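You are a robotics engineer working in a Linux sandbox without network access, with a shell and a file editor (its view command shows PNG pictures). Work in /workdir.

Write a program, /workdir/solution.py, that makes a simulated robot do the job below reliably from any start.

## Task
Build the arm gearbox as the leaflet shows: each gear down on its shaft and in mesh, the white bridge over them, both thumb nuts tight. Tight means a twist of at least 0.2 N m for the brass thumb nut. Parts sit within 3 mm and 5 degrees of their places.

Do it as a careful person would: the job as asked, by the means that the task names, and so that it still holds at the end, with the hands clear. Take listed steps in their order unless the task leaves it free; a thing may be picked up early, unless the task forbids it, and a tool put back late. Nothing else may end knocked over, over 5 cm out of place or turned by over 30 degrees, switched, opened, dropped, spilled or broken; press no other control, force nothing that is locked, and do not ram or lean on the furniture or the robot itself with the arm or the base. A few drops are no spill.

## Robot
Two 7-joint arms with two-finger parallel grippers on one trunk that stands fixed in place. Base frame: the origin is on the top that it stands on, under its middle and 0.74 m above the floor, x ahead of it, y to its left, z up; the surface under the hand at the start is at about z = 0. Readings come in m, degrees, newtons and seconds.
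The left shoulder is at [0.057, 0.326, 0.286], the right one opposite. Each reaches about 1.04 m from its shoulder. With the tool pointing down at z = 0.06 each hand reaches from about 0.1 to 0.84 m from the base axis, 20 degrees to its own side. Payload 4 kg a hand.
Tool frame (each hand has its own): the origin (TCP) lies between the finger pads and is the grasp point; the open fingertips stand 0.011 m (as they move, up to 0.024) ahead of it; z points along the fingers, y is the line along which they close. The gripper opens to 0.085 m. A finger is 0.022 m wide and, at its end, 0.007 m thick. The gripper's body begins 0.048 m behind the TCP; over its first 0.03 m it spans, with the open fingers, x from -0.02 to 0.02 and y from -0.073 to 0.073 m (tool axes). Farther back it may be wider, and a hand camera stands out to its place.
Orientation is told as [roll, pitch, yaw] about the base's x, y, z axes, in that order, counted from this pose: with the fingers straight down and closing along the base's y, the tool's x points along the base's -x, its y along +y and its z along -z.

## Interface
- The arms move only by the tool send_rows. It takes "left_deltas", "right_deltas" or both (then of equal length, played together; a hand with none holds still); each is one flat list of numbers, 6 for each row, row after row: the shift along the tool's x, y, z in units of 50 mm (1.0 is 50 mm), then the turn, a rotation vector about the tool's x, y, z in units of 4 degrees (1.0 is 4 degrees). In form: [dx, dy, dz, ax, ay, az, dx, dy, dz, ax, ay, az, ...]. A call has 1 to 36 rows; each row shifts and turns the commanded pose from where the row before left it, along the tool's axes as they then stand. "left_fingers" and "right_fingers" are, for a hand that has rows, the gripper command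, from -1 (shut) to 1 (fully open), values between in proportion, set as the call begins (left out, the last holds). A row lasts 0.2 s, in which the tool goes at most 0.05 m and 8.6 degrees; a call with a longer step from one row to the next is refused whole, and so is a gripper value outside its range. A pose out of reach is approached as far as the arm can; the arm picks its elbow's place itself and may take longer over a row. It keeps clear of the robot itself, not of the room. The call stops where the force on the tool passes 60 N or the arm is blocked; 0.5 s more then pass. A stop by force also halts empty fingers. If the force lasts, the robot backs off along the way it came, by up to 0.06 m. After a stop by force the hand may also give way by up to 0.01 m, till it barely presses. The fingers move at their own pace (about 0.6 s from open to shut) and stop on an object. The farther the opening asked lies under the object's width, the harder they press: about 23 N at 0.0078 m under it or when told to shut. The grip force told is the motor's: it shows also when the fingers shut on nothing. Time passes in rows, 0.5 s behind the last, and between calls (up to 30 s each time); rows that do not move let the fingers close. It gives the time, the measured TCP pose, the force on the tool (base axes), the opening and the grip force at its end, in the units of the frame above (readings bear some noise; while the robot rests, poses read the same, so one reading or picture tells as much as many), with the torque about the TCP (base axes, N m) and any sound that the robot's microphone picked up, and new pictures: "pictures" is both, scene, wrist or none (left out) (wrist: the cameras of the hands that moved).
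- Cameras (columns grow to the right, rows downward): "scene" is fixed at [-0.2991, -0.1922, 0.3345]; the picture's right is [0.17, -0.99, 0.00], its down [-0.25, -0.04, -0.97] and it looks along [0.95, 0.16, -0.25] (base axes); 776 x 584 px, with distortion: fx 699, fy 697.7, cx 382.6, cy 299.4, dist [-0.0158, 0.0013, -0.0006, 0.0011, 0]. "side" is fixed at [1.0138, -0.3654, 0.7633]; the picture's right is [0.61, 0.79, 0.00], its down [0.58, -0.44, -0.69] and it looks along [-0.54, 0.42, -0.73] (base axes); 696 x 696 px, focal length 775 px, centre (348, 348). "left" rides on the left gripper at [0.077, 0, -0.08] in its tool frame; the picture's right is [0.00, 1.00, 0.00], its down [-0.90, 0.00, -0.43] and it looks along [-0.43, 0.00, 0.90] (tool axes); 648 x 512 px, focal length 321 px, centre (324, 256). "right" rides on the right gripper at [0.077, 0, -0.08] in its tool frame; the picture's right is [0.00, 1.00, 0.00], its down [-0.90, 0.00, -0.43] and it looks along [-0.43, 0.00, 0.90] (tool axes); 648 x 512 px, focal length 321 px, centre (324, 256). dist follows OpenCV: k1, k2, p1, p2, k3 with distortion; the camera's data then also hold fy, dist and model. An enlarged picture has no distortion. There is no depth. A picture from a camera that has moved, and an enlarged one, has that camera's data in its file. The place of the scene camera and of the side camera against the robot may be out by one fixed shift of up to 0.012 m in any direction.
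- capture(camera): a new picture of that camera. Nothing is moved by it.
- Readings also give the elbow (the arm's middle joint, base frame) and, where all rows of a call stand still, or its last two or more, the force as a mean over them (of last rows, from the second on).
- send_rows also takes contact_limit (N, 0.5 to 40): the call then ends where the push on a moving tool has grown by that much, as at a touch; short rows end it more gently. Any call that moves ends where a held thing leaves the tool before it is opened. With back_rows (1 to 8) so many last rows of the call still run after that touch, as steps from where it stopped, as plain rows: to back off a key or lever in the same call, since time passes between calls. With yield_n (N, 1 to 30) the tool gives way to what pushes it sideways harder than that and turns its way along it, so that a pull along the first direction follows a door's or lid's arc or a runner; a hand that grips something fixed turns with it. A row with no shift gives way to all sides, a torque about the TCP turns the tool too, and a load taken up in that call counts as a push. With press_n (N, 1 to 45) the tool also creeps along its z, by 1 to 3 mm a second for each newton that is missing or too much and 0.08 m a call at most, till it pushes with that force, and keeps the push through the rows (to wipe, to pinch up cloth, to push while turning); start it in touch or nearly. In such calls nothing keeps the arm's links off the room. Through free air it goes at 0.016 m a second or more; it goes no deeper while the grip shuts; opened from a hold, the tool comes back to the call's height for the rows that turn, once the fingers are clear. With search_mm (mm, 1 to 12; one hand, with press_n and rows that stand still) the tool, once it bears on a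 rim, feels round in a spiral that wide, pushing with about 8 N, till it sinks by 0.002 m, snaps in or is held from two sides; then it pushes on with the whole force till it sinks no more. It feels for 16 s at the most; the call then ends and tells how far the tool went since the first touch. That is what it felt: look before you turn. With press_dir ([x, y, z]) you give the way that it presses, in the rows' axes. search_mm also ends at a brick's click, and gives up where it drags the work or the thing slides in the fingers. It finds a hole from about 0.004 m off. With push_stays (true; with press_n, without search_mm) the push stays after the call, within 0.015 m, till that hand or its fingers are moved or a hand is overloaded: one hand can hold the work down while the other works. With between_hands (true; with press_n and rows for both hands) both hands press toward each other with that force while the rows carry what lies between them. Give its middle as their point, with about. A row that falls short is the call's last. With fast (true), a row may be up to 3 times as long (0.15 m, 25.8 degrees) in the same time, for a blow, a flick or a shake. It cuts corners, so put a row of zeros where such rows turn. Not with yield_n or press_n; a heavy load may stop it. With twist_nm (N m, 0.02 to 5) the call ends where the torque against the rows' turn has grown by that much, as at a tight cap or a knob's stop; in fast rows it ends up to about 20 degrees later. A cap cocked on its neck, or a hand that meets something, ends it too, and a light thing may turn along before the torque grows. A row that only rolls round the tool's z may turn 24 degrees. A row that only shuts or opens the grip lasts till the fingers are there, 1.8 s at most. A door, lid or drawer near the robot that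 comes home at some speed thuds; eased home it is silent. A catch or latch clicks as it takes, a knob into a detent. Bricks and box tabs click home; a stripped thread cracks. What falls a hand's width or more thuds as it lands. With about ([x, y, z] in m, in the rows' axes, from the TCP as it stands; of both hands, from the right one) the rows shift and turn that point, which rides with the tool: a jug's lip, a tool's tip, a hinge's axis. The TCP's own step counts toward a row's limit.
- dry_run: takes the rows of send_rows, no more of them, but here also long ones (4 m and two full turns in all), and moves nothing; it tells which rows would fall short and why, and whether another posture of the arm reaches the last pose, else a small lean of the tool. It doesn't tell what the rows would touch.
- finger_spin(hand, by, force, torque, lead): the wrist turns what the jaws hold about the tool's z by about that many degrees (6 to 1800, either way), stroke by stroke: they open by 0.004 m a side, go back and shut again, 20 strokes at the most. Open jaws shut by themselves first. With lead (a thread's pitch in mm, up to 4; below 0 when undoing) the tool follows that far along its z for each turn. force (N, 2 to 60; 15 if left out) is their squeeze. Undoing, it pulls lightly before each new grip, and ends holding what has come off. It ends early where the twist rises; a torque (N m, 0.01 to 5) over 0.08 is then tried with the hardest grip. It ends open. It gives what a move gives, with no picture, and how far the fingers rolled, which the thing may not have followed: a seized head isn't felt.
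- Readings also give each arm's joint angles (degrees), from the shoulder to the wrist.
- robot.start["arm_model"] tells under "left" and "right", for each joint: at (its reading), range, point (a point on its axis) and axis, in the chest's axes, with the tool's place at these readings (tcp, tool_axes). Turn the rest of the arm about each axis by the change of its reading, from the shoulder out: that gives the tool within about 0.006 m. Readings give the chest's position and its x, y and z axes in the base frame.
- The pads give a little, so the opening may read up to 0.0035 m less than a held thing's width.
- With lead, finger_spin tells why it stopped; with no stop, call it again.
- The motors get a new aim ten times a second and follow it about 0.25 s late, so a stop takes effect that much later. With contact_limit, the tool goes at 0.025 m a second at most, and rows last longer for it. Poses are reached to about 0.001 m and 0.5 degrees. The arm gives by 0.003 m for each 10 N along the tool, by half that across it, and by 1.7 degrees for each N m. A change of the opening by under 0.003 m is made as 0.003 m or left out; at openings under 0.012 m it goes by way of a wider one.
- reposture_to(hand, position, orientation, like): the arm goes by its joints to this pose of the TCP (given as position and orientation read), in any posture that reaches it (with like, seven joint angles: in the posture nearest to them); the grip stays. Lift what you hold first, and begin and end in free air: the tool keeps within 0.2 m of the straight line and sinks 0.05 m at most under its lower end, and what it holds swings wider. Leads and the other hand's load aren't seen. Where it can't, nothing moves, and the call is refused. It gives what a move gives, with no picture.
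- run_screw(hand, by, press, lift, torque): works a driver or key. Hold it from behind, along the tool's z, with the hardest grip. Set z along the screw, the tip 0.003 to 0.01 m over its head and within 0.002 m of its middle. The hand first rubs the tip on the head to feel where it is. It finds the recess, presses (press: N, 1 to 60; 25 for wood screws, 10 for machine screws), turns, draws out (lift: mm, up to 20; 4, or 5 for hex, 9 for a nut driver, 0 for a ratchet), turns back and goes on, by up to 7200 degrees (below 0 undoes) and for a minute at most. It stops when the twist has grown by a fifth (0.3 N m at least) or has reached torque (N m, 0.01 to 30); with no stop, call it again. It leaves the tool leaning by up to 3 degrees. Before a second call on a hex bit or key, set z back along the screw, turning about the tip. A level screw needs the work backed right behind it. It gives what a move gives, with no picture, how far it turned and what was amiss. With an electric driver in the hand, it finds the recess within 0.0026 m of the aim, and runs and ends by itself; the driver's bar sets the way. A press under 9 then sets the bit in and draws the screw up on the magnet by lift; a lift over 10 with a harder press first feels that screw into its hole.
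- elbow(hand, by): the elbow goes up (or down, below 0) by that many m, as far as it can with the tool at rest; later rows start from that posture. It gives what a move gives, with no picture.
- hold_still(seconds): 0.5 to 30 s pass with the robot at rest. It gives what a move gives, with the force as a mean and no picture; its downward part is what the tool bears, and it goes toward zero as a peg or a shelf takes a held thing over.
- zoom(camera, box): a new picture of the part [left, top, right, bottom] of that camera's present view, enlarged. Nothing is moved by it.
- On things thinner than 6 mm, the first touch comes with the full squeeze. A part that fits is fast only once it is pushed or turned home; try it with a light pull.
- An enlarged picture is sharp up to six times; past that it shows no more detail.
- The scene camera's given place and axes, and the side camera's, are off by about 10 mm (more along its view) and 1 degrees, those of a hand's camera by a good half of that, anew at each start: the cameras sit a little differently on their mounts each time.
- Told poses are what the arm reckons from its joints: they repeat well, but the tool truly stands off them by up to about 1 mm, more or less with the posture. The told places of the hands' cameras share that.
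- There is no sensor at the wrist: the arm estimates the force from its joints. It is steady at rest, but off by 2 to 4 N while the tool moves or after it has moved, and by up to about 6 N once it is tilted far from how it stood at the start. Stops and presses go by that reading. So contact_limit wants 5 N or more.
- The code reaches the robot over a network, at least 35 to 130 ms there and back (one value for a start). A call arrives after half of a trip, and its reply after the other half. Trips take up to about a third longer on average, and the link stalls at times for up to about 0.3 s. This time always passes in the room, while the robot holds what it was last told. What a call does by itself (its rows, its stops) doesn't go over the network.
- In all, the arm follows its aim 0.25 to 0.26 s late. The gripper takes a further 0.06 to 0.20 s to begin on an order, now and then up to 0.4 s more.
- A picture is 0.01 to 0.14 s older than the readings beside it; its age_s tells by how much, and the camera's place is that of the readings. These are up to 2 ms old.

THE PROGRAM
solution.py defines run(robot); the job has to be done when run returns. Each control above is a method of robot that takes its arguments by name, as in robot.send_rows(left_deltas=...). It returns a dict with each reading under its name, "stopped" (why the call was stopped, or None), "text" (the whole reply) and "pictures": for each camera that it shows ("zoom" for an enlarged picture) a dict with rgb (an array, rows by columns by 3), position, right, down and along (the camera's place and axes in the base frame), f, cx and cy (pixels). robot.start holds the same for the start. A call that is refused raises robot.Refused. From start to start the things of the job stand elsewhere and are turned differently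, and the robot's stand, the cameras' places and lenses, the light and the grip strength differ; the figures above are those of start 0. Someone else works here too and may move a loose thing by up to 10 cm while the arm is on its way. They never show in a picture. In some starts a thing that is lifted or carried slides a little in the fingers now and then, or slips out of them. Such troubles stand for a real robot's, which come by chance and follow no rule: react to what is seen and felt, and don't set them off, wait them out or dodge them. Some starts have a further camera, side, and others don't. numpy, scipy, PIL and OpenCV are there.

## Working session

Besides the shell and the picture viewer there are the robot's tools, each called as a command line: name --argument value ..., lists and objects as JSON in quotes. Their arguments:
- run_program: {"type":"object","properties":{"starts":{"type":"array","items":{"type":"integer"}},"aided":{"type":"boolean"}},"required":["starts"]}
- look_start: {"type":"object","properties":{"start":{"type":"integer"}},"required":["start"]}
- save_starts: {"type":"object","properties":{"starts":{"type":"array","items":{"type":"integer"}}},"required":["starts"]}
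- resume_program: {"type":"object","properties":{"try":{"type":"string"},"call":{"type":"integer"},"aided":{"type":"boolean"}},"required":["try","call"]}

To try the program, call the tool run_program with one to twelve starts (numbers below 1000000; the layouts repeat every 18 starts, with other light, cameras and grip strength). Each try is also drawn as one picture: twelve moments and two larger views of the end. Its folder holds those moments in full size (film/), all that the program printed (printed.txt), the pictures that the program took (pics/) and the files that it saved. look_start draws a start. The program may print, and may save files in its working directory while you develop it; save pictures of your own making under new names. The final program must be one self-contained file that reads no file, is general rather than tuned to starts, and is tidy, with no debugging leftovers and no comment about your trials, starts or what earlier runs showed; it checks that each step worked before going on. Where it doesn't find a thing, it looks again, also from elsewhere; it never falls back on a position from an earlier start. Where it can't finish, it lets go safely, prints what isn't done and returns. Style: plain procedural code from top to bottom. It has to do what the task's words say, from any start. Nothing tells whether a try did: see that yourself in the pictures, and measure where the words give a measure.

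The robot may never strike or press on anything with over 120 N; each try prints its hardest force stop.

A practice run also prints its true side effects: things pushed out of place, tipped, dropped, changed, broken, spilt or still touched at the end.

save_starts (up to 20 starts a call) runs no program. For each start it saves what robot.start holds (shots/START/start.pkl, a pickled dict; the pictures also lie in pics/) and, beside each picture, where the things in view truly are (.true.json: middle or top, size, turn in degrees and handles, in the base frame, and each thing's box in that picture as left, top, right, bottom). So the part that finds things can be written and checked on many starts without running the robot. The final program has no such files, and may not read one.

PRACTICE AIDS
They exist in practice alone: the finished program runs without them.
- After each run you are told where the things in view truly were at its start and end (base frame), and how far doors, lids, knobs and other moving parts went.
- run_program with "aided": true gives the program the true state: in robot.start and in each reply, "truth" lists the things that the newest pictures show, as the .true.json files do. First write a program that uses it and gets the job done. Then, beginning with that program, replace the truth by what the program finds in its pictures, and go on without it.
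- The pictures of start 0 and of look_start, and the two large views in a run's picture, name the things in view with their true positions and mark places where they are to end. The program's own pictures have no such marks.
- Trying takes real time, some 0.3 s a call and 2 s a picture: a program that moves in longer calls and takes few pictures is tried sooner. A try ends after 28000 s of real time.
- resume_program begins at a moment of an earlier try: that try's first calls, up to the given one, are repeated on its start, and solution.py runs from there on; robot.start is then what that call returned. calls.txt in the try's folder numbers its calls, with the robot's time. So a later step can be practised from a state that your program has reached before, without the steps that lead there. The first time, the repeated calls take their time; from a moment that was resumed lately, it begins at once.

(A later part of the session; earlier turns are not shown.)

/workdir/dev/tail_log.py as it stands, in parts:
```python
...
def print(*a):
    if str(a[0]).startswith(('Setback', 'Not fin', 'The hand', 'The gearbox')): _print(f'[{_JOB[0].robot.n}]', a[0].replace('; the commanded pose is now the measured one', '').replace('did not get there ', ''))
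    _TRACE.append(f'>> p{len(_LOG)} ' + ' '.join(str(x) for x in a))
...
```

```bash
cd /workdir && sed -n 1,420p solution.py
```

```text
"""Builds the arm gearbox: four gears, the bridge and two thumb nuts, in the leaflet's order.

The hand cameras are first calibrated on the bare frame. Each part is then found in two close views, picked up,
measured in the fingers, lowered onto its shaft by feel and looked over on its seat. A part that lies askew or has
slid is stood up and taken anew. At last the nuts are tightened and their twist is measured.

Lengths are in m and angles in degrees. A pose is a pair (position, 3 x 3 axes) in the base frame.
The board's and the frame's axes: x along the shafts from the motor end, y toward the leaflet, z up.
"""
from functools import cache
from itertools import product
from types import SimpleNamespace

import cv2
import numpy as np
from scipy import ndimage
from scipy.optimize import least_squares
from scipy.spatial.transform import Rotation

X, Y, Z = np.eye(3)
ORIGIN = (np.zeros(3), np.eye(3))
ALL_WAYS = np.array([[np.sqrt(1 - z * z) * np.cos(2.4 * i), np.sqrt(1 - z * z) * np.sin(2.4 * i), z]
                     for i, z in enumerate(np.linspace(1, -1, 500))])
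DOWN = np.diag([-1.0, 1.0, -1.0])
SIDE = {"left": 1, "right": -1}
CAMERA_MOUNT = (np.array([0.077, 0.0, -0.08]),
                Rotation.from_matrix(np.c_[[0, 1, 0], [-0.9032, 0, -0.4292], [-0.4292, 0, 0.9032]]).as_matrix())
# The gripper's body, the camera, the wrist's sensor and the wrist, as boxes in the tool's axes.
HAND_BOXES = (([-0.02, -0.073, -0.08], [0.02, 0.073, -0.048]), ([-0.055, -0.038, -0.15], [0.038, 0.038, -0.072]),
              ([0.03, -0.024, -0.115], [0.1, 0.024, -0.068]), ([0.03, -0.046, -0.165], [0.085, 0.046, -0.12]),
              ([-0.042, -0.042, -0.35], [0.042, 0.042, -0.15]))
OPEN = 0.085
DEPTH = 0.0055                  # how far the fingertips reach past a hold
TRAVEL_Z = 0.18                 # the TCP's height that clears everything on the board
SET_DOWN_PITCH = (-47, 67)      # how far the tool can pitch with its tips on the board
TIGHT = 0.2                     # N m
THREAD_PITCH = 0.001

# The board and what stands around it, in the board's axes.
BOARD_HALF, BOARD_TOP, BOARD_COLOUR = np.array([0.36, 0.15]), 0.01, np.array([0.77, 1.0, 1.13])
FRAME_ON_BOARD = np.array([0.0, -0.03, 0.0])
ALONG_BOARD = [(0.22, 0), (0, 0.09), (-0.22, 0)]
ALL_OVER = list(product((0.25, 0, -0.25), (0.1, -0.14)))
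LEAFLET_FOOT, LEAFLET_LEAN, LEAFLET_WIDTH = 0.195, 28.0, 0.42
FAR_STRIP = np.array([[[x, y, 0] for x in np.arange(-0.33, 0.331, 0.005)] for y in np.arange(0.18, 0.245, 0.002)])
RESTS, WALLS = (0.162, 0.288), (0.6, 0.44)

# The frame, in its own axes.
PLATE_HALF, PLATE_TOP, PLATE_UNDER = np.array([0.104, 0.03]), 0.064, 0.058
AROUND_FRAME = [[x, y, z] for x in (-0.125, 0.125) for y in (-0.055, 0.055) for z in (0.07, 0.1)]
POSTS, POST_TOP, STUD_TOP = (-0.0918, 0.0918), 0.103, 0.12
# For each gear: its shaft's place along the frame, and the heights of the shaft's collar and tip.
SHAFTS = {"pinion": (-0.0516, 0.065, 0.086), "blue gear": (-0.0172, 0.065, 0.11),
          "yellow gear": (0.0172, 0.0745, 0.11), "green gear": (0.0516, 0.084, 0.11)}

# A part's origin is the middle of its underside. Rings and rims are level circles (x, y, z, radius): the rings span
# its outline, the rims are sharp edges on its upper or lower face. Holds are (height, width), the best one first.
BORE = [(0, 0, 0.018, 0.00314), (0, 0, 0, 0.00314)]
WHEEL = [(0, 0, 0.0006, 0.0254), (0, 0, 0.0069, 0.0257), (0, 0, 0.018, 0.011)]
PINION = SimpleNamespace(name="pinion", colour="orange", holds=[(0.0135, 0.015), (0.004, 0.023)],
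                         rims=[*BORE, (0, 0, 0.018, 0.00755)],
                         rings=[(0, 0, 0.0004, 0.0112), (0, 0, 0.0067, 0.0116), (0, 0, 0.018, 0.0075)])
BLUE, YELLOW, GREEN = (SimpleNamespace(name=colour + " gear", colour=colour, holds=[(0.0135, 0.023), (0.004, 0.051)],
                                       rims=BORE, rings=WHEEL) for colour in ("blue", "yellow", "green"))
BRIDGE = SimpleNamespace(name="bridge", colour="white", holds=[(0.0025, 0.024)],
                         rims=[(s * x, 0, 0.009, 0.00325) for x in (0.0172, 0.0516, 0.0918) for s in (-1, 1)],
                         rings=[(x, y, z, 0) for x in (-0.103, 0.103) for y in (-0.012, 0.012) for z in (0, 0.009)])
NUT = SimpleNamespace(name="thumb nut", colour="yellow", holds=[(0.0097, 0.0265)],
                      rims=[(0, 0, 0.014, 0.0033), (0, 0, 0.014, 0.0128), (0, 0, 0, 0.0033), (0, 0, 0.004, 0.0128)],
                      rings=[(0, 0, 0, 0.006), (0, 0, 0.0046, 0.01325), (0, 0, 0.0132, 0.01325)])


class Trouble(Exception):
    """A step did not work out, and is to be tried again."""


class Impasse(Exception):
    """The job cannot be finished."""


# ---------------------------------------------------------------- geometry

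def unit(v):
    return np.asarray(v, float) / (np.linalg.norm(v, axis=-1, keepdims=True) + 1e-12)


def turn(axis, degrees):
    return Rotation.from_rotvec(unit(axis) * np.radians(degrees)).as_matrix()


def turn_by(vector):
    return Rotation.from_rotvec(vector).as_matrix()


def wrap(degrees):
    return (degrees + 180) % 360 - 180


def heading_of(v):
    return np.degrees(np.arctan2(v[1], v[0]))


def angle_between(a, b):
    return np.degrees(np.arccos(np.clip(unit(a) @ unit(b), -1, 1)))


def angle_about(a, b, axis):
    return np.degrees(np.arctan2(np.cross(a, b) @ axis, a @ b - (a @ axis) * (b @ axis)))


def swing(a, b):
    """The rotation vector that takes direction a to direction b by the shortest way."""
    return unit(np.cross(a, b) + 1e-9 * X) * np.radians(angle_between(a, b))


def out_of(pose, points):
    return np.asarray(points) @ pose[1].T + pose[0]


def into(pose, points):
    return (np.asarray(points) - pose[0]) @ pose[1]


def chain(outer, inner):
    return out_of(outer, inner[0]), outer[1] @ inner[1]


def inverse(pose):
    return -pose[0] @ pose[1], pose[1].T


def shifted(pose, shift):
    return pose[0] + shift, pose[1]


def at_height(pose, z):
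    return np.array([pose[0][0], pose[0][1], z]), pose[1]


def overhead(pose):
    """The pose, raised to the height of travel if it lies lower."""
    return at_height(pose, max(pose[0][2], TRAVEL_Z))


def nudged(pose, change):
    """The pose shifted along and turned about its own axes by the six numbers of change."""
    return chain(pose, (change[:3], turn_by(change[3:6])))


def between(a, b, t):
    return a[0] + t * (b[0] - a[0]), a[1] @ turn_by(t * Rotation.from_matrix(a[1].T @ b[1]).as_rotvec())


def box(pose, low, high):
    low, high = np.minimum(low, high), np.maximum(low, high)
    return (out_of(pose, (low + high) / 2), pose[1]), (high - low) / 2


def cylinder(pose, x, radius, low, high):
    return (out_of(pose, [x, 0, (low + high) / 2]), pose[1]), np.array([radius, (high - low) / 2])


def part_solid(part, pose, margin=0.0):
    rings = np.array(part.rings)
    if part is BRIDGE:
        return box(pose, rings[0, :3] - margin, rings[-1, :3] + margin)
    return cylinder(pose, 0, rings[:, 3].max() + margin, -margin, rings[-1, 2] + margin)


def distance_to(solid, points):
    """How far the points are outside a box (three half sizes) or a cylinder (radius, half height)."""
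    pose, half = solid
    local = np.abs(into(pose, points))
    if len(half) == 2:
        local = np.stack([np.hypot(local[..., 0], local[..., 1]), local[..., 2]], -1)
    beyond = local - half
    return np.linalg.norm(np.maximum(beyond, 0), axis=-1) + np.minimum(beyond.max(-1), 0)


def hidden(eye, points, solids, margin=0.0):
    """Which of the points the box around one of the solids hides from the eye."""
    result = np.zeros(len(points), bool)
    for pose, half in solids:
        start, half = into(pose, eye), half[[0, -2, -1]]
        way = into(pose, points) - start + 1e-12
        a, b = (-half - margin - start) / way, (half + margin - start) / way
        enter, leave = np.minimum(a, b).max(1), np.maximum(a, b).min(1)
        result |= (enter < leave) & (enter < 0.995) & (leave > 0)
    return result


# ---------------------------------------------------------------- the arms

def fingertip(gap):
    """How far the fingertips stand ahead of the TCP at this opening."""
    return np.interp(gap, [0, 0.025, 0.04, 0.05, 0.06, 0.073, 0.085],
                     [0.0244, 0.024, 0.0227, 0.0212, 0.0187, 0.0152, 0.011])


def finger_boxes(tool, gap):
    tip, half = fingertip(gap), gap / 2
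    return [box(tool, [-x, s * inner, back], [x, s * outer, front]) for s in (-1, 1)
            for x, inner, outer, back, front in ((0.011, half, half + 0.0075, tip - 0.038, tip),
                                                 (0.009, half, half + 0.015, tip - 0.038, tip - 0.006),
                                                 (0.019, half, half + 0.032, -0.06, tip - 0.037))]


def camera_toward(heading, pitch=0.0):
    """Tool axes with the fingers down and the camera on the side of this heading."""
    return turn(Z, heading - 180) @ DOWN @ turn(Y, pitch)


def arm_lengths(start, hand):
    model = start["arm_model"][hand]
    joints = np.array(model["point"])
    return SimpleNamespace(shoulder=np.r_[joints[0, :2], joints[1, 2]] + start["chest position"],
                           upper=np.linalg.norm(joints[3] - joints[1]), fore=np.linalg.norm(joints[5] - joints[3]),
                           hand=np.linalg.norm(model["tcp"] - joints[5]))


def posture(job, hand, tool):
    """The joint angles that reach this pose with the elbow straight up."""
    arm, along = job.arms[hand], tool[1][:, 2]
    wrist = tool[0] - arm.hand * along - arm.shoulder
    span, outward = np.linalg.norm(wrist), unit(wrist * [1, 1, 0])
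    bend = np.arccos(np.clip((span ** 2 - arm.upper ** 2 - arm.fore ** 2) / (2 * arm.upper * arm.fore), -1, 1))
    lean = np.arccos(wrist[2] / span) - np.arctan2(arm.fore * np.sin(bend), arm.upper + arm.fore * np.cos(bend))
    fore = np.sin(lean + bend) * outward + np.cos(lean + bend) * Z
    hinge = unit(np.cross(fore, along))
    s = SIDE[hand]
    return np.array([-s * heading_of(wrist), np.degrees(lean), 0.0, np.degrees(bend),
                     s * angle_about(np.cross(Z, outward), hinge, fore), angle_between(fore, along),
                     s * angle_about(-hinge, tool[1][:, 1], along)])


def strain(job, hand, tool):
    """About 0 for a pose that the arm takes with ease, more near its limits or near a posture that it has
    refused, infinite beyond its limits."""
    joints = posture(job, hand, tool)
    heading, _, _, bend, roll, flex, twist = np.abs(joints)
    wrist = tool[0] - job.arms[hand].hand * tool[1][:, 2]
    across = -min(SIDE[hand] * tool[0][1], SIDE[hand] * wrist[1])
    if not (22 < bend < 141 and 16 < flex < 110 and roll < 80 and twist < 155 and heading < 100 and across < 0.27):
        return np.inf
    return ((twist / 130) ** 4 + (roll / 70) ** 4 + max(0, 28 - flex) / 12 + max(0, 40 - bend) / 20
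            + max(0, bend - 135) / 12 + max(0, across - 0.12) / 0.05
            + 3 * sum(np.abs(joints - other).max() < 15 for other in job.refused[hand]))


def lattice(solid, spacing):
    pose, half = solid
    steps = [np.linspace(-h, h, int(2 * h / spacing) + 2) for h in half[[0, -2, -1]]]
    return out_of(pose, np.stack(np.meshgrid(*steps), -1).reshape(-1, 3))


@cache
def hand_points(gap):
    """Points all over the fingers, and all over the rest of the hand, in the tool's axes."""
    return (np.concatenate([lattice(solid, 0.012) for solid in finger_boxes(ORIGIN, gap)]),
            np.concatenate([lattice(box(ORIGIN, low, high), 0.03) for low, high in HAND_BOXES]))


def room_at(tool, points, solids):
    placed = out_of(tool, points)
    return min(distance_to(solid, placed).min() for solid in solids)


def tool_pose(readings, hand):
    axes = Rotation.from_euler("xyz", readings[hand + "_orientation"], degrees=True).as_matrix() @ DOWN
    return np.array(readings[hand + "_position"], float), axes


def measured(job, hand):
    return tool_pose(job.now, hand)


def gap_of(job, hand):
    return job.now[hand + "_finger_gap"]


def follow(job, hand, poses, gap=None, **options):
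    """Takes the tool through the poses, one a row, and tells why it was stopped, if it was.

    Rows count from the commanded pose, which no reading gives: job.aim keeps track of it.
    """
    if gap is not None:
        options[hand + "_fingers"] = float(np.clip(2 * gap / OPEN - 1, -1, 1))
    for first in range(0, len(poses), 36):
        begin, rows = job.aim[hand], []
        last = begin
        for pose in poses[first:first + 36]:
            shift, axes = chain(inverse(last), pose)
            rows += [*(shift / 0.05), *(Rotation.from_matrix(axes).as_rotvec(degrees=True) / 4)]
            last = pose
        job.now = job.robot.send_rows(**{hand + "_deltas": [float(v) for v in rows]}, **options)
        here = measured(job, hand)
        miss = np.r_[into(last, here[0]), Rotation.from_matrix(last[1].T @ here[1]).as_rotvec()]
        way = unit(last[0] - begin[0])
        if "row's line" in (job.now["stopped"] or "") and np.allclose(begin[1], last[1], atol=0.02):
            job.aim[hand] = (begin[0] + way * (way @ (here[0] - begin[0])), last[1])
        elif job.now["stopped"] or "press_n" in options or np.linalg.norm(miss * [1, 1, 1, 0.1, 0.1, 0.1]) > 0.004:
            job.aim[hand] = here
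        else:
            job.aim[hand] = nudged(last, 0.25 * miss)
            continue
        return job.now["stopped"] or (None if "press_n" in options else "the hand fell short")
    return None


def way_to(job, hand, goal, step):
    begin = job.aim[hand]
    turned = np.degrees(Rotation.from_matrix(begin[1].T @ goal[1]).magnitude())
    count = int(max(np.linalg.norm(goal[0] - begin[0]) / step, turned / 8)) + 1
    return [between(begin, goal, i / count) for i in range(1, count + 1)]


def move(job, hand, goal, gap=None, step=0.03, **options):
    """A short, straight move through free air."""
    stopped = follow(job, hand, way_to(job, hand, goal, step), gap, **options)
    if stopped:
        raise Trouble(f"the {hand} hand did not get there ({stopped})")


def feel(job, hand, goal, force=6.0, step=0.004):
    """A slow move that ends at a touch; tells whether it touched."""
    follow(job, hand, way_to(job, hand, goal, step), contact_limit=force)
    return bool(job.now["stopped"])


def press(job, hand, poses, force, **options):
    """Follows the poses while pushing straight down, however the tool leans."""
    follow(job, hand, poses, press_n=force, press_dir=(-Z @ job.aim[hand][1]).tolist(), **options)


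def set_fingers(job, hand, gap):
    follow(job, hand, [job.aim[hand]] * 2, gap)


def settle(job):
    job.now = job.robot.hold_still(seconds=0.5)


def take_posture(job, hand, pose, joints=None):
    joints = posture(job, hand, pose) if joints is None else joints
    angles = Rotation.from_matrix(pose[1] @ DOWN).as_euler("xyz", degrees=True)
    job.now = job.robot.reposture_to(hand=hand, position=pose[0].tolist(), orientation=angles.tolist(),
                                     like=joints.tolist())
    job.aim[hand] = measured(job, hand) if job.now["stopped"] else pose
    if job.now["stopped"]:
        raise Trouble(f"the {hand} hand did not get there ({job.now['stopped']})")


def cross(job, hand, goal):
    """A long move, made by the joints in short legs: rows would let the elbow swing out toward the walls."""
    begin, arm = job.aim[hand], job.arms[hand]
    first, last = (posture(job, hand, pose)[6] for pose in (begin, goal))
    count = int(np.linalg.norm(goal[0] - begin[0]) / 0.17) + 1
    for t in np.arange(1, count) / count:
        place = begin[0] + t * (goal[0] - begin[0])
        axes = turn_by(t * swing(begin[1][:, 2], goal[1][:, 2])) @ begin[1]
        outward = (place - arm.hand * axes[:, 2] - arm.shoulder) * [1, 1, 0]
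        place += unit(outward) * max(0, 0.25 - np.linalg.norm(outward))
        twist = first + t * (last - first) - posture(job, hand, (place, axes))[6]
        take_posture(job, hand, (place, axes @ turn(Z, SIDE[hand] * twist)))
    take_posture(job, hand, goal)


def rise(job, hand):
    if job.aim[hand][0][2] < TRAVEL_Z - 0.01:
        move(job, hand, overhead(job.aim[hand]))


def travel(job, hand, goal):
    """Up, across above everything on the board, and down to the goal. The other hand is parked first."""
    if job.working not in (None, hand):
        park(job, job.working)
    job.working = hand
    rise(job, hand)
    if job.part is None and gap_of(job, hand) < OPEN - 0.01:
        set_fingers(job, hand, OPEN)
    above = overhead(goal)
    if np.linalg.norm(above[0] - job.aim[hand][0]) > 0.002 or not np.allclose(above[1], job.aim[hand][1], atol=0.02):
        try:
            cross(job, hand, above)
        except job.robot.Refused:
            job.refused[hand].append(posture(job, hand, above))
            raise
    if goal[0][2] < TRAVEL_Z:
        move(job, hand, goal)


def parking(hand):
    return np.array([0.3, 0.4 * SIDE[hand], 0.31]), camera_toward(0)


def park(job, hand):
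    travel(job, hand, parking(hand))
    job.working = None


def fold(job, hand):
    """Folds the arm up over its own base, with the elbow low and the wrist bent the way it is."""
    folded = np.array([0.15, 0.33 * SIDE[hand], 0.27]), camera_toward(25 * SIDE[hand])
    joints = posture(job, hand, folded)
    if job.now[hand + "_joint angles"][5] < 0:
        joints[4:] = np.copysign(170, job.now[hand + "_joint angles"][4]), -joints[5], wrap(joints[6] + 180)
    take_posture(job, hand, folded, joints)


def arrange_arms(job, hands):
    """Brings the arms of these hands into their working posture, and any other out of the way."""
    nearer = 0.04 * job.mishaps * X
    for hand in SIDE:
        place, axes = job.aim[hand]
        if hand in hands:
            move(job, hand, (np.array([0.36, 0.25 * SIDE[hand], 0.31]) - nearer, axes))
        elif place[0] > 0.22:
            move(job, hand, at_height((place - nearer, axes), np.clip(place[2], 0.31, 0.35)))
            fold(job, hand)
    for hand in hands:
```

run_program --starts '[200016,200017,200018,200019,200020,200021]' --aided false

```text
start 200016: the program ran to its end; ended at 1143 s after 560 calls; force stops 0; side effects: none; picture: runs/043_start200016/film.png
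truly, at the start (base frame, m): motor pinion middle [0.699, -0.119, 0.019], turned 94.0 degrees; blue double gear middle [0.422, -0.127, 0.019], turned -27.0 degrees; yellow double gear middle [0.575, 0.124, 0.019], turned -127.0 degrees; output gear middle [0.186, -0.048, 0.019], turned -31.0 degrees; shaft bridge middle [0.755, 0.07, 0.025], turned 0.0 degrees; brass thumb nut middle [0.406, 0.077, 0.017], turned -105.0 degrees; brass thumb nut middle [0.285, 0.07, 0.017], turned 0.0 degrees; gearbox leaflet middle [0.527, 0.304, 0.133], turned 2.0 degrees; gearbox frame middle [0.53, -0.03, 0.065], turned 0.0 degrees; gearbox board middle [0.53, 0.0, 0.01], turned 0.0 degrees
truly, at the end (base frame, m): motor pinion middle [0.479, -0.03, 0.074], turned 104.0 degrees; blue double gear middle [0.513, -0.03, 0.074], turned -57.0 degrees; yellow double gear middle [0.547, -0.03, 0.084], turned 175.0 degrees; output gear middle [0.582, -0.03, 0.093], turned -89.0 degrees; shaft bridge middle [0.53, -0.03, 0.107], turned 0.0 degrees; brass thumb nut middle [0.438, -0.03, 0.119], turned -71.0 degrees; brass thumb nut middle [0.622, -0.029, 0.119], turned 16.0 degrees; gearbox leaflet middle [0.527, 0.304, 0.133], turned 2.0 degrees
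The pinion is in place.
The blue gear is in place.
The yellow gear is in place.
The green gear is in place.
The bridge is in place.
The thumb nut is in place.
The thumb nut is in place.
The thumb nut has taken a twist of 0.36 N m.
The thumb nut has taken a twist of 0.50 N m.
The thumb nut has taken a twist of 0.36 N m.
The thumb nut has taken a twist of 0.42 N m.
The gearbox is built and both thumb nuts are tight.

start 200017: the program ran to its end; ended at 1456 s after 746 calls; force stops 0; side effects: none; picture: runs/043_start200017/film.png
truly, at the start (base frame, m): motor pinion middle [0.231, -0.25, 0.019], turned 15.0 degrees; blue double gear middle [0.232, 0.415, 0.019], turned 30.0 degrees; yellow double gear middle [0.299, -0.086, 0.019], turned -84.0 degrees; output gear middle [0.344, 0.402, 0.019], turned 41.0 degrees; shaft bridge middle [0.37, -0.155, 0.025], turned -90.0 degrees; brass thumb nut middle [0.422, 0.085, 0.017], turned -142.0 degrees; brass thumb nut middle [0.457, 0.337, 0.012], turned -58.0 degrees; gearbox leaflet middle [0.606, 0.057, 0.133], turned -90.0 degrees; gearbox frame middle [0.27, 0.07, 0.065], turned -90.0 degrees; gearbox board middle [0.3, 0.07, 0.01], turned -90.0 degrees
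truly, at the end (base frame, m): motor pinion middle [0.27, 0.123, 0.074], turned -173.0 degrees; blue double gear middle [0.27, 0.089, 0.074], turned -131.0 degrees; yellow double gear middle [0.27, 0.055, 0.084], turned -30.0 degrees; output gear middle [0.269, 0.02, 0.093], turned -69.0 degrees; shaft bridge middle [0.27, 0.072, 0.107], turned -90.0 degrees; brass thumb nut middle [0.27, 0.164, 0.119], turned -103.0 degrees; brass thumb nut middle [0.269, -0.02, 0.119], turned -158.0 degrees; gearbox frame middle [0.27, 0.072, 0.065], turned -90.0 degrees
The pinion is in place.
The blue gear is in place.
The yellow gear is in place.
The green gear is in place.
The bridge is in place.
The thumb nut is in place.
Setback: the left hand did not get there (stopped in row 1 (left hand): the held thing left the tool; the commanded pose is now the measured one).
The thumb nut is in place.
The thumb nut has taken a twist of 0.26 N m.
The thumb nut has taken a twist of 0.28 N m.
The thumb nut has taken a twist of 0.39 N m.
The thumb nut has taken a twist of 0.26 N m.
The gearbox is built and both thumb nuts are tight.

start 200018: the program ran to its end; ended at 1229 s after 589 calls; force stops 0; side effects: none; picture: runs/043_start200018/film.png
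truly, at the start (base frame, m): motor pinion middle [0.269, -0.257, 0.019], turned 124.0 degrees; blue double gear middle [0.259, 0.215, 0.019], turned 85.0 degrees; yellow double gear middle [0.415, -0.048, 0.019], turned -178.0 degrees; output gear middle [0.385, 0.239, 0.019], turned 135.0 degrees; shaft bridge middle [0.42, -0.305, 0.025], turned -90.0 degrees; brass thumb nut middle [0.472, -0.015, 0.017], turned -179.0 degrees; brass thumb nut middle [0.478, 0.167, 0.017], turned -92.0 degrees; gearbox leaflet middle [0.65, -0.068, 0.133], turned -92.0 degrees; gearbox frame middle [0.32, -0.08, 0.065], turned -90.0 degrees; gearbox board middle [0.35, -0.08, 0.01], turned -90.0 degrees
truly, at the end (base frame, m): motor pinion middle [0.319, -0.029, 0.074], turned 145.0 degrees; blue double gear middle [0.318, -0.063, 0.074], turned 51.0 degrees; yellow double gear middle [0.318, -0.097, 0.084], turned 137.0 degrees; output gear middle [0.318, -0.132, 0.093], turned 70.0 degrees; shaft bridge middle [0.318, -0.08, 0.107], turned -90.0 degrees; brass thumb nut middle [0.319, 0.012, 0.119], turned -123.0 degrees; brass thumb nut middle [0.318, -0.172, 0.119], turned -92.0 degrees; gearbox frame middle [0.318, -0.08, 0.065], turned -90.0 degrees; gearbox board middle [0.35, -0.08, 0.01], turned -90.0 degrees
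The pinion is in place.
The blue gear is in place.
Setback: the yellow gear is not where it was seen.
The yellow gear is in place.
The green gear is in place.
The bridge is in place.
The thumb nut is in place.
The thumb nut is in place.
The thumb nut has taken a twist of 0.48 N m.
The thumb nut has taken a twist of 0.41 N m.
The thumb nut has taken a twist of 0.34 N m.
The thumb nut has taken a twist of 0.44 N m.
The gearbox is built and both thumb nuts are tight.

start 200019: the program ran to its end; ended at 1278 s after 606 calls; force stops 0; side effects: none; picture: runs/043_start200019/film.png
truly, at the start (base frame, m): motor pinion middle [0.136, 0.122, 0.009], turned -127.0 degrees; blue double gear middle [0.139, 0.034, 0.016], turned -25.0 degrees; yellow double gear middle [0.446, 0.028, 0.019], turned -10.0 degrees; output gear middle [0.275, 0.404, 0.019], turned -84.0 degrees; shaft bridge middle [0.37, -0.155, 0.025], turned -90.0 degrees; brass thumb nut middle [0.448, 0.107, 0.017], turned -61.0 degrees; brass thumb nut middle [0.381, 0.329, 0.017], turned 78.0 degrees; gearbox leaflet middle [0.6, 0.032, 0.133], turned -88.0 degrees; gearbox frame middle [0.27, 0.07, 0.065], turned -90.0 degrees; gearbox board middle [0.3, 0.07, 0.01], turned -90.0 degrees
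truly, at the end (base frame, m): motor pinion middle [0.271, 0.122, 0.074], turned 33.0 degrees; blue double gear middle [0.271, 0.088, 0.074], turned 174.0 degrees; yellow double gear middle [0.271, 0.054, 0.084], turned -22.0 degrees; output gear middle [0.27, 0.019, 0.093], turned 166.0 degrees; shaft bridge middle [0.27, 0.071, 0.107], turned -91.0 degrees; brass thumb nut middle [0.272, 0.163, 0.119], turned -21.0 degrees; brass thumb nut middle [0.27, -0.021, 0.119], turned 76.0 degrees; gearbox frame middle [0.271, 0.071, 0.065], turned -91.0 degrees; gearbox board middle [0.3, 0.07, 0.01], turned -90.0 degrees
The pinion is in place.
The blue gear is in place.
The yellow gear is in place.
The green gear is in place.
The bridge is in place.
The thumb nut is in place.
The thumb nut is in place.
The thumb nut has taken a twist of 0.05 N m.
The thumb nut has taken a twist of 0.49 N m.
The thumb nut has taken a twist of 0.42 N m.
The thumb nut has taken a twist of 0.51 N m.
The thumb nut has taken a twist of 0.47 N m.
The gearbox is built and both thumb nuts are tight.

start 200020: the program ran to its end; ended at 1223 s after 596 calls; force stops 0; side effects: none; picture: runs/043_start200020/film.png
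truly, at the start (base frame, m): motor pinion middle [0.66, -0.171, 0.009], turned -74.0 degrees; blue double gear middle [0.558, -0.127, 0.019], turned -147.0 degrees; yellow double gear middle [0.595, 0.064, 0.019], turned 105.0 degrees; output gear middle [0.188, 0.068, 0.019], turned 160.0 degrees; shaft bridge middle [0.755, 0.07, 0.025], turned 0.0 degrees; brass thumb nut middle [0.532, 0.077, 0.017], turned -167.0 degrees; brass thumb nut middle [0.298, 0.141, 0.017], turned 11.0 degrees; gearbox leaflet middle [0.513, 0.301, 0.133], turned 3.0 degrees; gearbox frame middle [0.53, -0.03, 0.065], turned 0.0 degrees; gearbox board middle [0.53, 0.0, 0.01], turned 0.0 degrees
truly, at the end (base frame, m): motor pinion middle [0.479, -0.029, 0.074], turned 8.0 degrees; blue double gear middle [0.513, -0.029, 0.074], turned 133.0 degrees; yellow double gear middle [0.548, -0.029, 0.084], turned 93.0 degrees; output gear middle [0.582, -0.029, 0.093], turned 83.0 degrees; shaft bridge middle [0.53, -0.03, 0.107], turned 0.0 degrees; brass thumb nut middle [0.438, -0.029, 0.119], turned -132.0 degrees; brass thumb nut middle [0.622, -0.029, 0.119], turned 43.0 degrees; gearbox leaflet middle [0.513, 0.301, 0.133], turned 3.0 degrees
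The pinion is in place.
The blue gear is in place.
The yellow gear is in place.
The green gear is in place.
The bridge is in place.
The thumb nut is in place.
The thumb nut is in place.
The thumb nut has taken a twist of 0.40 N m.
The thumb nut has taken a twist of 0.48 N m.
The thumb nut has taken a twist of 0.34 N m.
The thumb nut has taken a twist of 0.35 N m.
The gearbox is built and both thumb nuts are tight.

start 200021: the program ran to its end; ended at 1399 s after 693 calls; force stops 0; side effects: none; picture: runs/043_start200021/film.png
truly, at the start (base frame, m): motor pinion middle [0.692, -0.167, 0.009], turned 80.0 degrees; blue double gear middle [0.389, -0.145, 0.019], turned 147.0 degrees; yellow double gear middle [0.685, 0.017, 0.019], turned 98.0 degrees; output gear middle [0.203, 0.083, 0.019], turned 97.0 degrees; shaft bridge middle [0.755, 0.07, 0.025], turned 0.0 degrees; brass thumb nut middle [0.518, 0.047, 0.017], turned 91.0 degrees; brass thumb nut middle [0.269, 0.141, 0.017], turned 79.0 degrees; gearbox leaflet middle [0.531, 0.305, 0.133], turned -3.0 degrees; gearbox frame middle [0.53, -0.03, 0.065], turned 0.0 degrees; gearbox board middle [0.53, 0.0, 0.01], turned 0.0 degrees
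truly, at the end (base frame, m): motor pinion middle [0.477, -0.031, 0.074], turned -39.0 degrees; blue double gear middle [0.512, -0.031, 0.074], turned 135.0 degrees; yellow double gear middle [0.546, -0.031, 0.084], turned 110.0 degrees; output gear middle [0.58, -0.031, 0.093], turned 60.0 degrees; shaft bridge middle [0.529, -0.032, 0.107], turned 0.0 degrees; brass thumb nut middle [0.437, -0.031, 0.119], turned 94.0 degrees; brass thumb nut middle [0.621, -0.031, 0.119], turned 100.0 degrees; gearbox leaflet middle [0.531, 0.305, 0.133], turned -3.0 degrees
The pinion is in place.
The blue gear is in place.
The yellow gear is in place.
Setback: the right hand did not get there (stopped (right hand): the held thing left the tool; the commanded pose is now the measured one).
Setback: the right hand did not get there (stopped (right hand): the held thing left the tool; the commanded pose is now the measured one).
The green gear is in place.
The bridge is in place.
The thumb nut is in place.
The thumb nut is in place.
The thumb nut has taken a twist of 0.33 N m.
The thumb nut has taken a twist of 0.31 N m.
The thumb nut has taken a twist of 0.31 N m.
The thumb nut has taken a twist of 0.29 N m.
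The gearbox is built and both thumb nuts are tight.
```

View /workdir/runs/043_start200021/film.png

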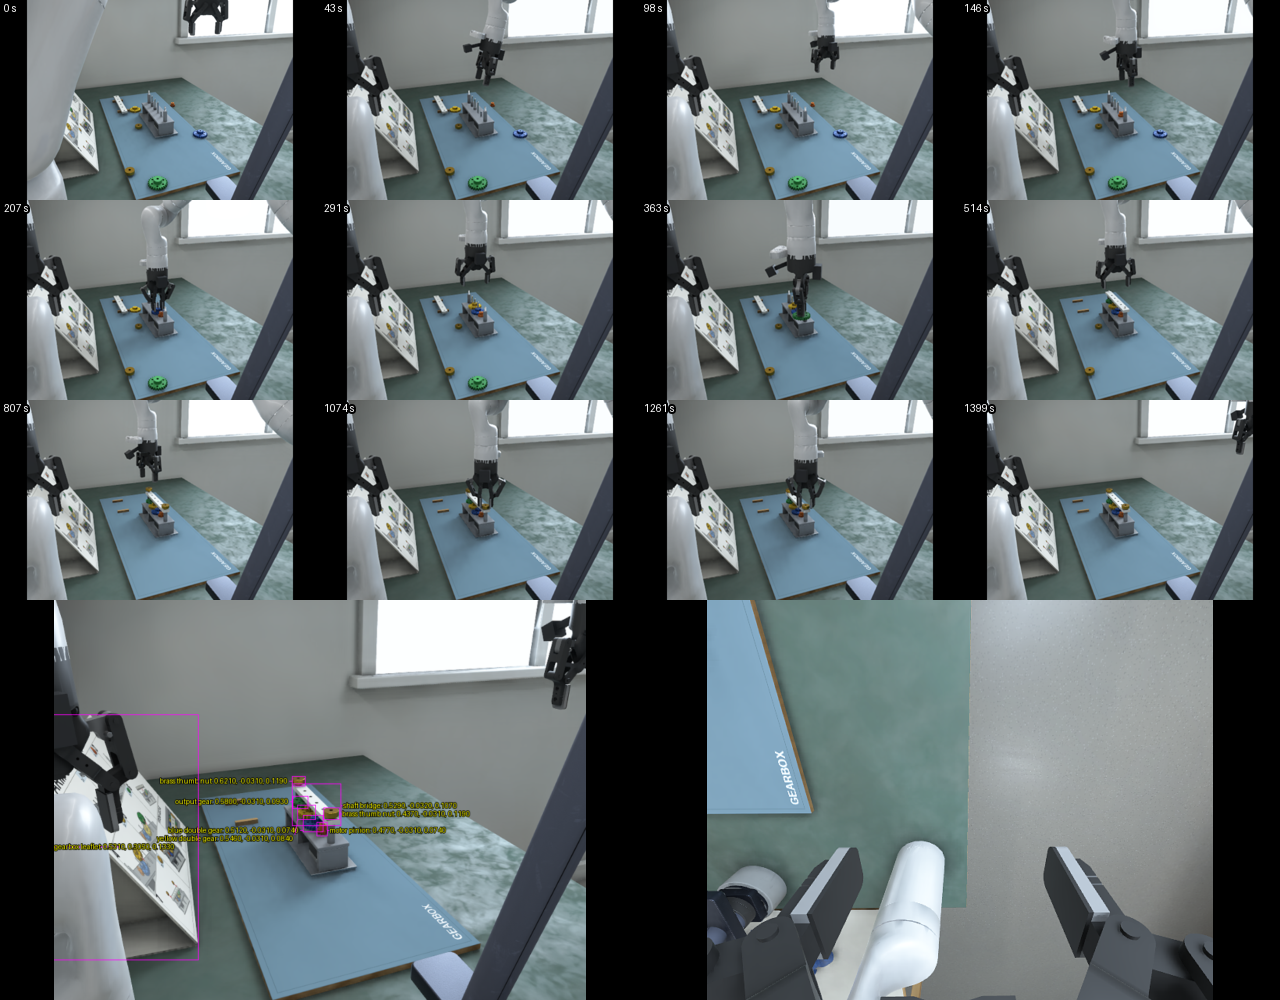

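View /workdir/runs/043_start200017/film.png

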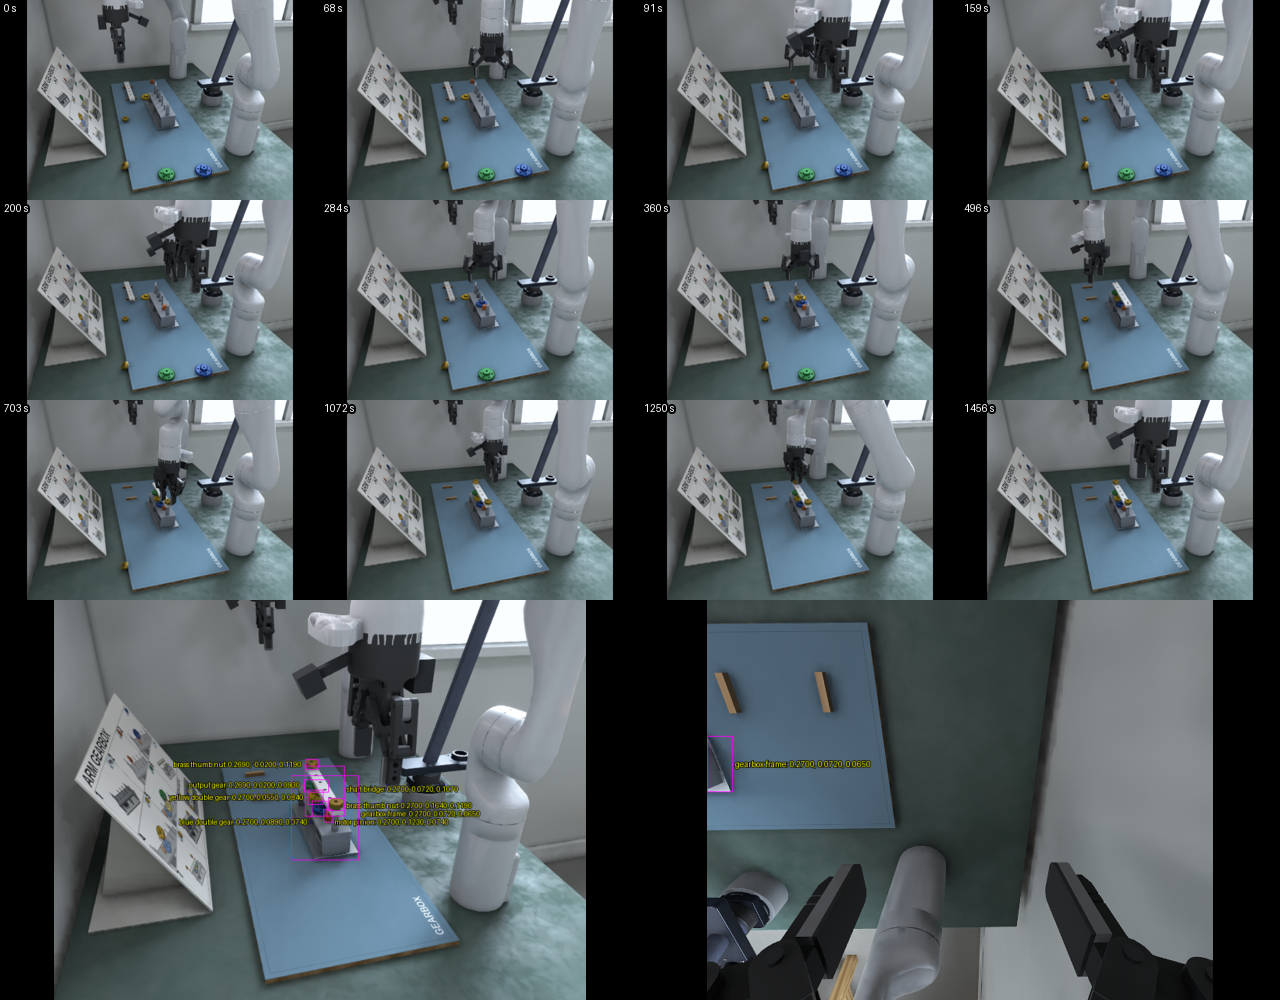

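```bash
cd /workdir && cmp solution.py dev/final_v1.py && echo same; for d in runs/042_* runs/043_*; do echo "$d: $(grep -c 'left the tool' $d/printed.txt) slips, $(grep -c 'not where' $d/printed.txt) moved, $(grep -c Setback $d/printed.txt) setbacks; twists $(grep -o 'twist of [0-9.]*' $d/printed.txt | awk '{printf "%s ", $3}'); $(tail -1 $d/printed.txt)"; done; grep -n "left the tool" runs/043_*/calls.txt | cut -c1-300
```

```text
same
runs/042_start200004: 0 slips, 0 moved, 0 setbacks; twists 0.38 0.42 0.42 0.48 ; The gearbox is built and both thumb nuts are tight.
runs/042_start200005: 0 slips, 0 moved, 0 setbacks; twists 0.23 0.32 0.24 0.28 ; The gearbox is built and both thumb nuts are tight.
runs/042_start200006: 0 slips, 0 moved, 0 setbacks; twists 0.27 0.26 0.30 0.30 ; The gearbox is built and both thumb nuts are tight.
runs/042_start200007: 0 slips, 1 moved, 1 setbacks; twists 0.31 0.45 0.27 0.25 ; The gearbox is built and both thumb nuts are tight.
runs/042_start200008: 0 slips, 1 moved, 1 setbacks; twists 0.42 0.44 0.40 0.34 ; The gearbox is built and both thumb nuts are tight.
runs/042_start200009: 1 slips, 0 moved, 1 setbacks; twists 0.35 0.36 0.41 0.40 ; The gearbox is built and both thumb nuts are tight.
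runs/042_start200010: 0 slips, 1 moved, 1 setbacks; twists 0.39 0.48 0.51 0.48 ; The gearbox is built and both thumb nuts are tight.
runs/042_start200011: 0 slips, 1 moved, 1 setbacks; twists 0.32 0.28 0.34 0.38 ; The gearbox is built and both thumb nuts are tight.
runs/042_start200012: 1 slips, 0 moved, 1 setbacks; twists 0.65 0.48 0.58 0.32 ; The gearbox is built and both thumb nuts are tight.
runs/042_start200013: 0 slips, 0 moved, 0 setbacks; twists 0.22 0.30 0.26 0.30 0.24 ; The gearbox is built and both thumb nuts are tight.
runs/042_start200014: 0 slips, 0 moved, 0 setbacks; twists 0.05 0.46 0.37 0.47 0.39 ; The gearbox is built and both thumb nuts are tight.
runs/042_start200015: 0 slips, 0 moved, 0 setbacks; twists 0.38 0.45 0.44 0.47 ; The gearbox is built and both thumb nuts are tight.
runs/043_start200016: 0 slips, 0 moved, 0 setbacks; twists 0.36 0.50 0.36 0.42 ; The gearbox is built and both thumb nuts are tight.
runs/043_start200017: 1 slips, 0 moved, 1 setbacks; twists 0.26 0.28 0.39 0.26 ; The gearbox is built and both thumb nuts are tight.
runs/043_start200018: 0 slips, 1 moved, 1 setbacks; twists 0.48 0.41 0.34 0.44 ; The gearbox is built and both thumb nuts are tight.
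runs/043_start200019: 0 slips, 0 moved, 0 setbacks; twists 0.05 0.49 0.42 0.51 0.47 ; The gearbox is built and both thumb nuts are tight.
runs/043_start200020: 0 slips, 0 moved, 0 setbacks; twists 0.40 0.48 0.34 0.35 ; The gearbox is built and both thumb nuts are tight.
runs/043_start200021: 2 slips, 0 moved, 2 setbacks; twists 0.33 0.31 0.31 0.29 ; The gearbox is built and both thumb nuts are tight.
```

```bash
cd /workdir && ls runs/043_start200021 | head; head -3 runs/043_start200021/calls.txt | cut -c1-200; awk 'NR>=130 && NR<=215' runs/043_start200021/calls.txt | cut -c1-110; ls runs/043_start200021/pics/*.png | sed -n 30,75p | xargs -n1 basename | tr '\n' ' '
```

```text
calls.txt
film
film.png
pics
printed.txt
solution.py
1 1.2 s send_rows
2 7.7 s reposture_to
3 9.3 s send_rows
130 247.1 s send_rows
131 248.3 s hold_still
132 248.4 s zoom
133 251.4 s send_rows
134 252.8 s send_rows
135 253.9 s send_rows
136 255.3 s send_rows
137 256.5 s hold_still
138 256.6 s zoom
139 260.5 s reposture_to
140 264.2 s reposture_to
141 265.3 s hold_still
142 265.5 s zoom
143 271.8 s reposture_to
144 272.6 s send_rows
145 273.7 s hold_still
146 273.9 s zoom
147 275.1 s send_rows
148 280.6 s send_rows
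149 285.4 s send_rows
150 287.1 s send_rows
151 288.3 s send_rows
152 289.3 s send_rows
153 291.0 s send_rows
154 296.6 s reposture_to
155 297.7 s hold_still
156 297.9 s zoom
157 303.6 s reposture_to
158 304.4 s send_rows
159 305.6 s hold_still
160 305.7 s zoom
161 308.1 s reposture_to
162 310.0 s reposture_to
163 311.1 s hold_still
164 311.2 s capture
165 312.7 s hold_still
166 312.8 s zoom
167 314.7 s reposture_to
168 315.8 s hold_still
169 315.9 s capture
170 317.3 s hold_still
171 317.4 s zoom
172 320.8 s reposture_to
173 322.2 s send_rows
174 323.4 s hold_still
175 323.5 s zoom
176 326.4 s send_rows
177 327.8 s send_rows
178 328.8 s send_rows
179 330.4 s send_rows
180 331.6 s hold_still
181 331.7 s zoom
182 333.9 s reposture_to
183 335.0 s hold_still
184 336.4 s send_rows
185 337.9 s send_rows
186 339.0 s hold_still
187 339.1 s capture
188 342.0 s reposture_to
189 343.1 s hold_still
190 343.3 s capture
191 344.7 s hold_still
192 344.8 s zoom
193 346.8 s reposture_to
194 347.9 s hold_still
195 348.1 s capture
196 349.5 s hold_still
197 349.6 s zoom
198 352.6 s reposture_to
199 354.2 s send_rows
200 355.3 s hold_still
201 355.5 s zoom
202 358.2 s send_rows
203 359.7 s send_rows
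204 360.7 s send_rows
205 362.1 s send_rows
206 363.3 s hold_still
207 363.4 s zoom
208 365.4 s reposture_to
209 366.5 s hold_still
210 367.9 s send_rows
211 369.4 s send_rows
212 370.5 s hold_still
213 370.7 s capture
214 374.0 s reposture_to
215 375.1 s hold_still
126_zoom.png 139_zoom.png 143_zoom.png 147_right.png 149_zoom.png 152_right.png 154_zoom.png 159_zoom.png 165_zoom.png 170_zoom.png 174_zoom.png 186_zoom.png 190_zoom.png 195_right.png 197_zoom.png 200_right.png 202_zoom.png 206_zoom.png 213_zoom.png 219_right.png 222_right.png 225_zoom.png 228_right.png 230_zoom.png 234_zoom.png 241_zoom.png 247_right.png 250_right.png 252_zoom.png 255_right.png 257_zoom.png 262_zoom.png 268_zoom.png 272_zoom.png 277_zoom.png 286_zoom.png 291_zoom.png 294_right.png 296_zoom.png 299_right.png 301_zoom.png 305_zoom.png 312_zoom.png 316_zoom.png 320_zoom.png 330_zoom.png 
```

```bash
cd /workdir && python - <<'E'
import numpy as np
ends={
16:[[0.479,-0.03,0.074],[0.513,-0.03,0.074],[0.547,-0.03,0.084],[0.582,-0.03,0.093],[0.53,-0.03,0.107],[0.438,-0.03,0.119],[0.622,-0.029,0.119]],
17:[[0.27,0.123,0.074],[0.27,0.089,0.074],[0.27,0.055,0.084],[0.269,0.02,0.093],[0.27,0.072,0.107],[0.27,0.164,0.119],[0.269,-0.02,0.119]],
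18:[[0.319,-0.029,0.074],[0.318,-0.063,0.074],[0.318,-0.097,0.084],[0.318,-0.132,0.093],[0.318,-0.08,0.107],[0.319,0.012,0.119],[0.318,-0.172,0.119]],
19:[[0.271,0.122,0.074],[0.271,0.088,0.074],[0.271,0.054,0.084],[0.27,0.019,0.093],[0.27,0.071,0.107],[0.272,0.163,0.119],[0.27,-0.021,0.119]],
20:[[0.479,-0.029,0.074],[0.513,-0.029,0.074],[0.548,-0.029,0.084],[0.582,-0.029,0.093],[0.53,-0.03,0.107],[0.438,-0.029,0.119],[0.622,-0.029,0.119]],
21:[[0.477,-0.031,0.074],[0.512,-0.031,0.074],[0.546,-0.031,0.084],[0.58,-0.031,0.093],[0.529,-0.032,0.107],[0.437,-0.031,0.119],[0.621,-0.031,0.119]]}
fr={16:(0.53,-0.03,0),17:(0.27,0.07,-90),18:(0.32,-0.08,-90),19:(0.27,0.07,-90),20:(0.53,-0.03,0),21:(0.53,-0.03,0)}
xs=np.array([-0.0516,-0.0172,0.0172,0.0516,0,-0.0918,0.0918]); zs=np.array([0.074,0.074,0.0835,0.093,0.1075,0.119,0.119])
for k,e in ends.items():
    x,y,a=fr[k]; a=np.radians(a)
    want=np.c_[x+xs*np.cos(a),y+xs*np.sin(a),zs]
    print(k,'worst offset from the place on the frame as it stood at the start, mm:',round(1000*np.linalg.norm(np.array(e)-want,axis=1).max(),1))
E
```

```text
16 worst offset from the place on the frame as it stood at the start, mm: 1.0
17 worst offset from the place on the frame as it stood at the start, mm: 2.3
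18 worst offset from the place on the frame as it stood at the start, mm: 2.1
19 worst offset from the place on the frame as it stood at the start, mm: 2.3
20 worst offset from the place on the frame as it stood at the start, mm: 1.4
21 worst offset from the place on the frame as it stood at the start, mm: 2.3
```

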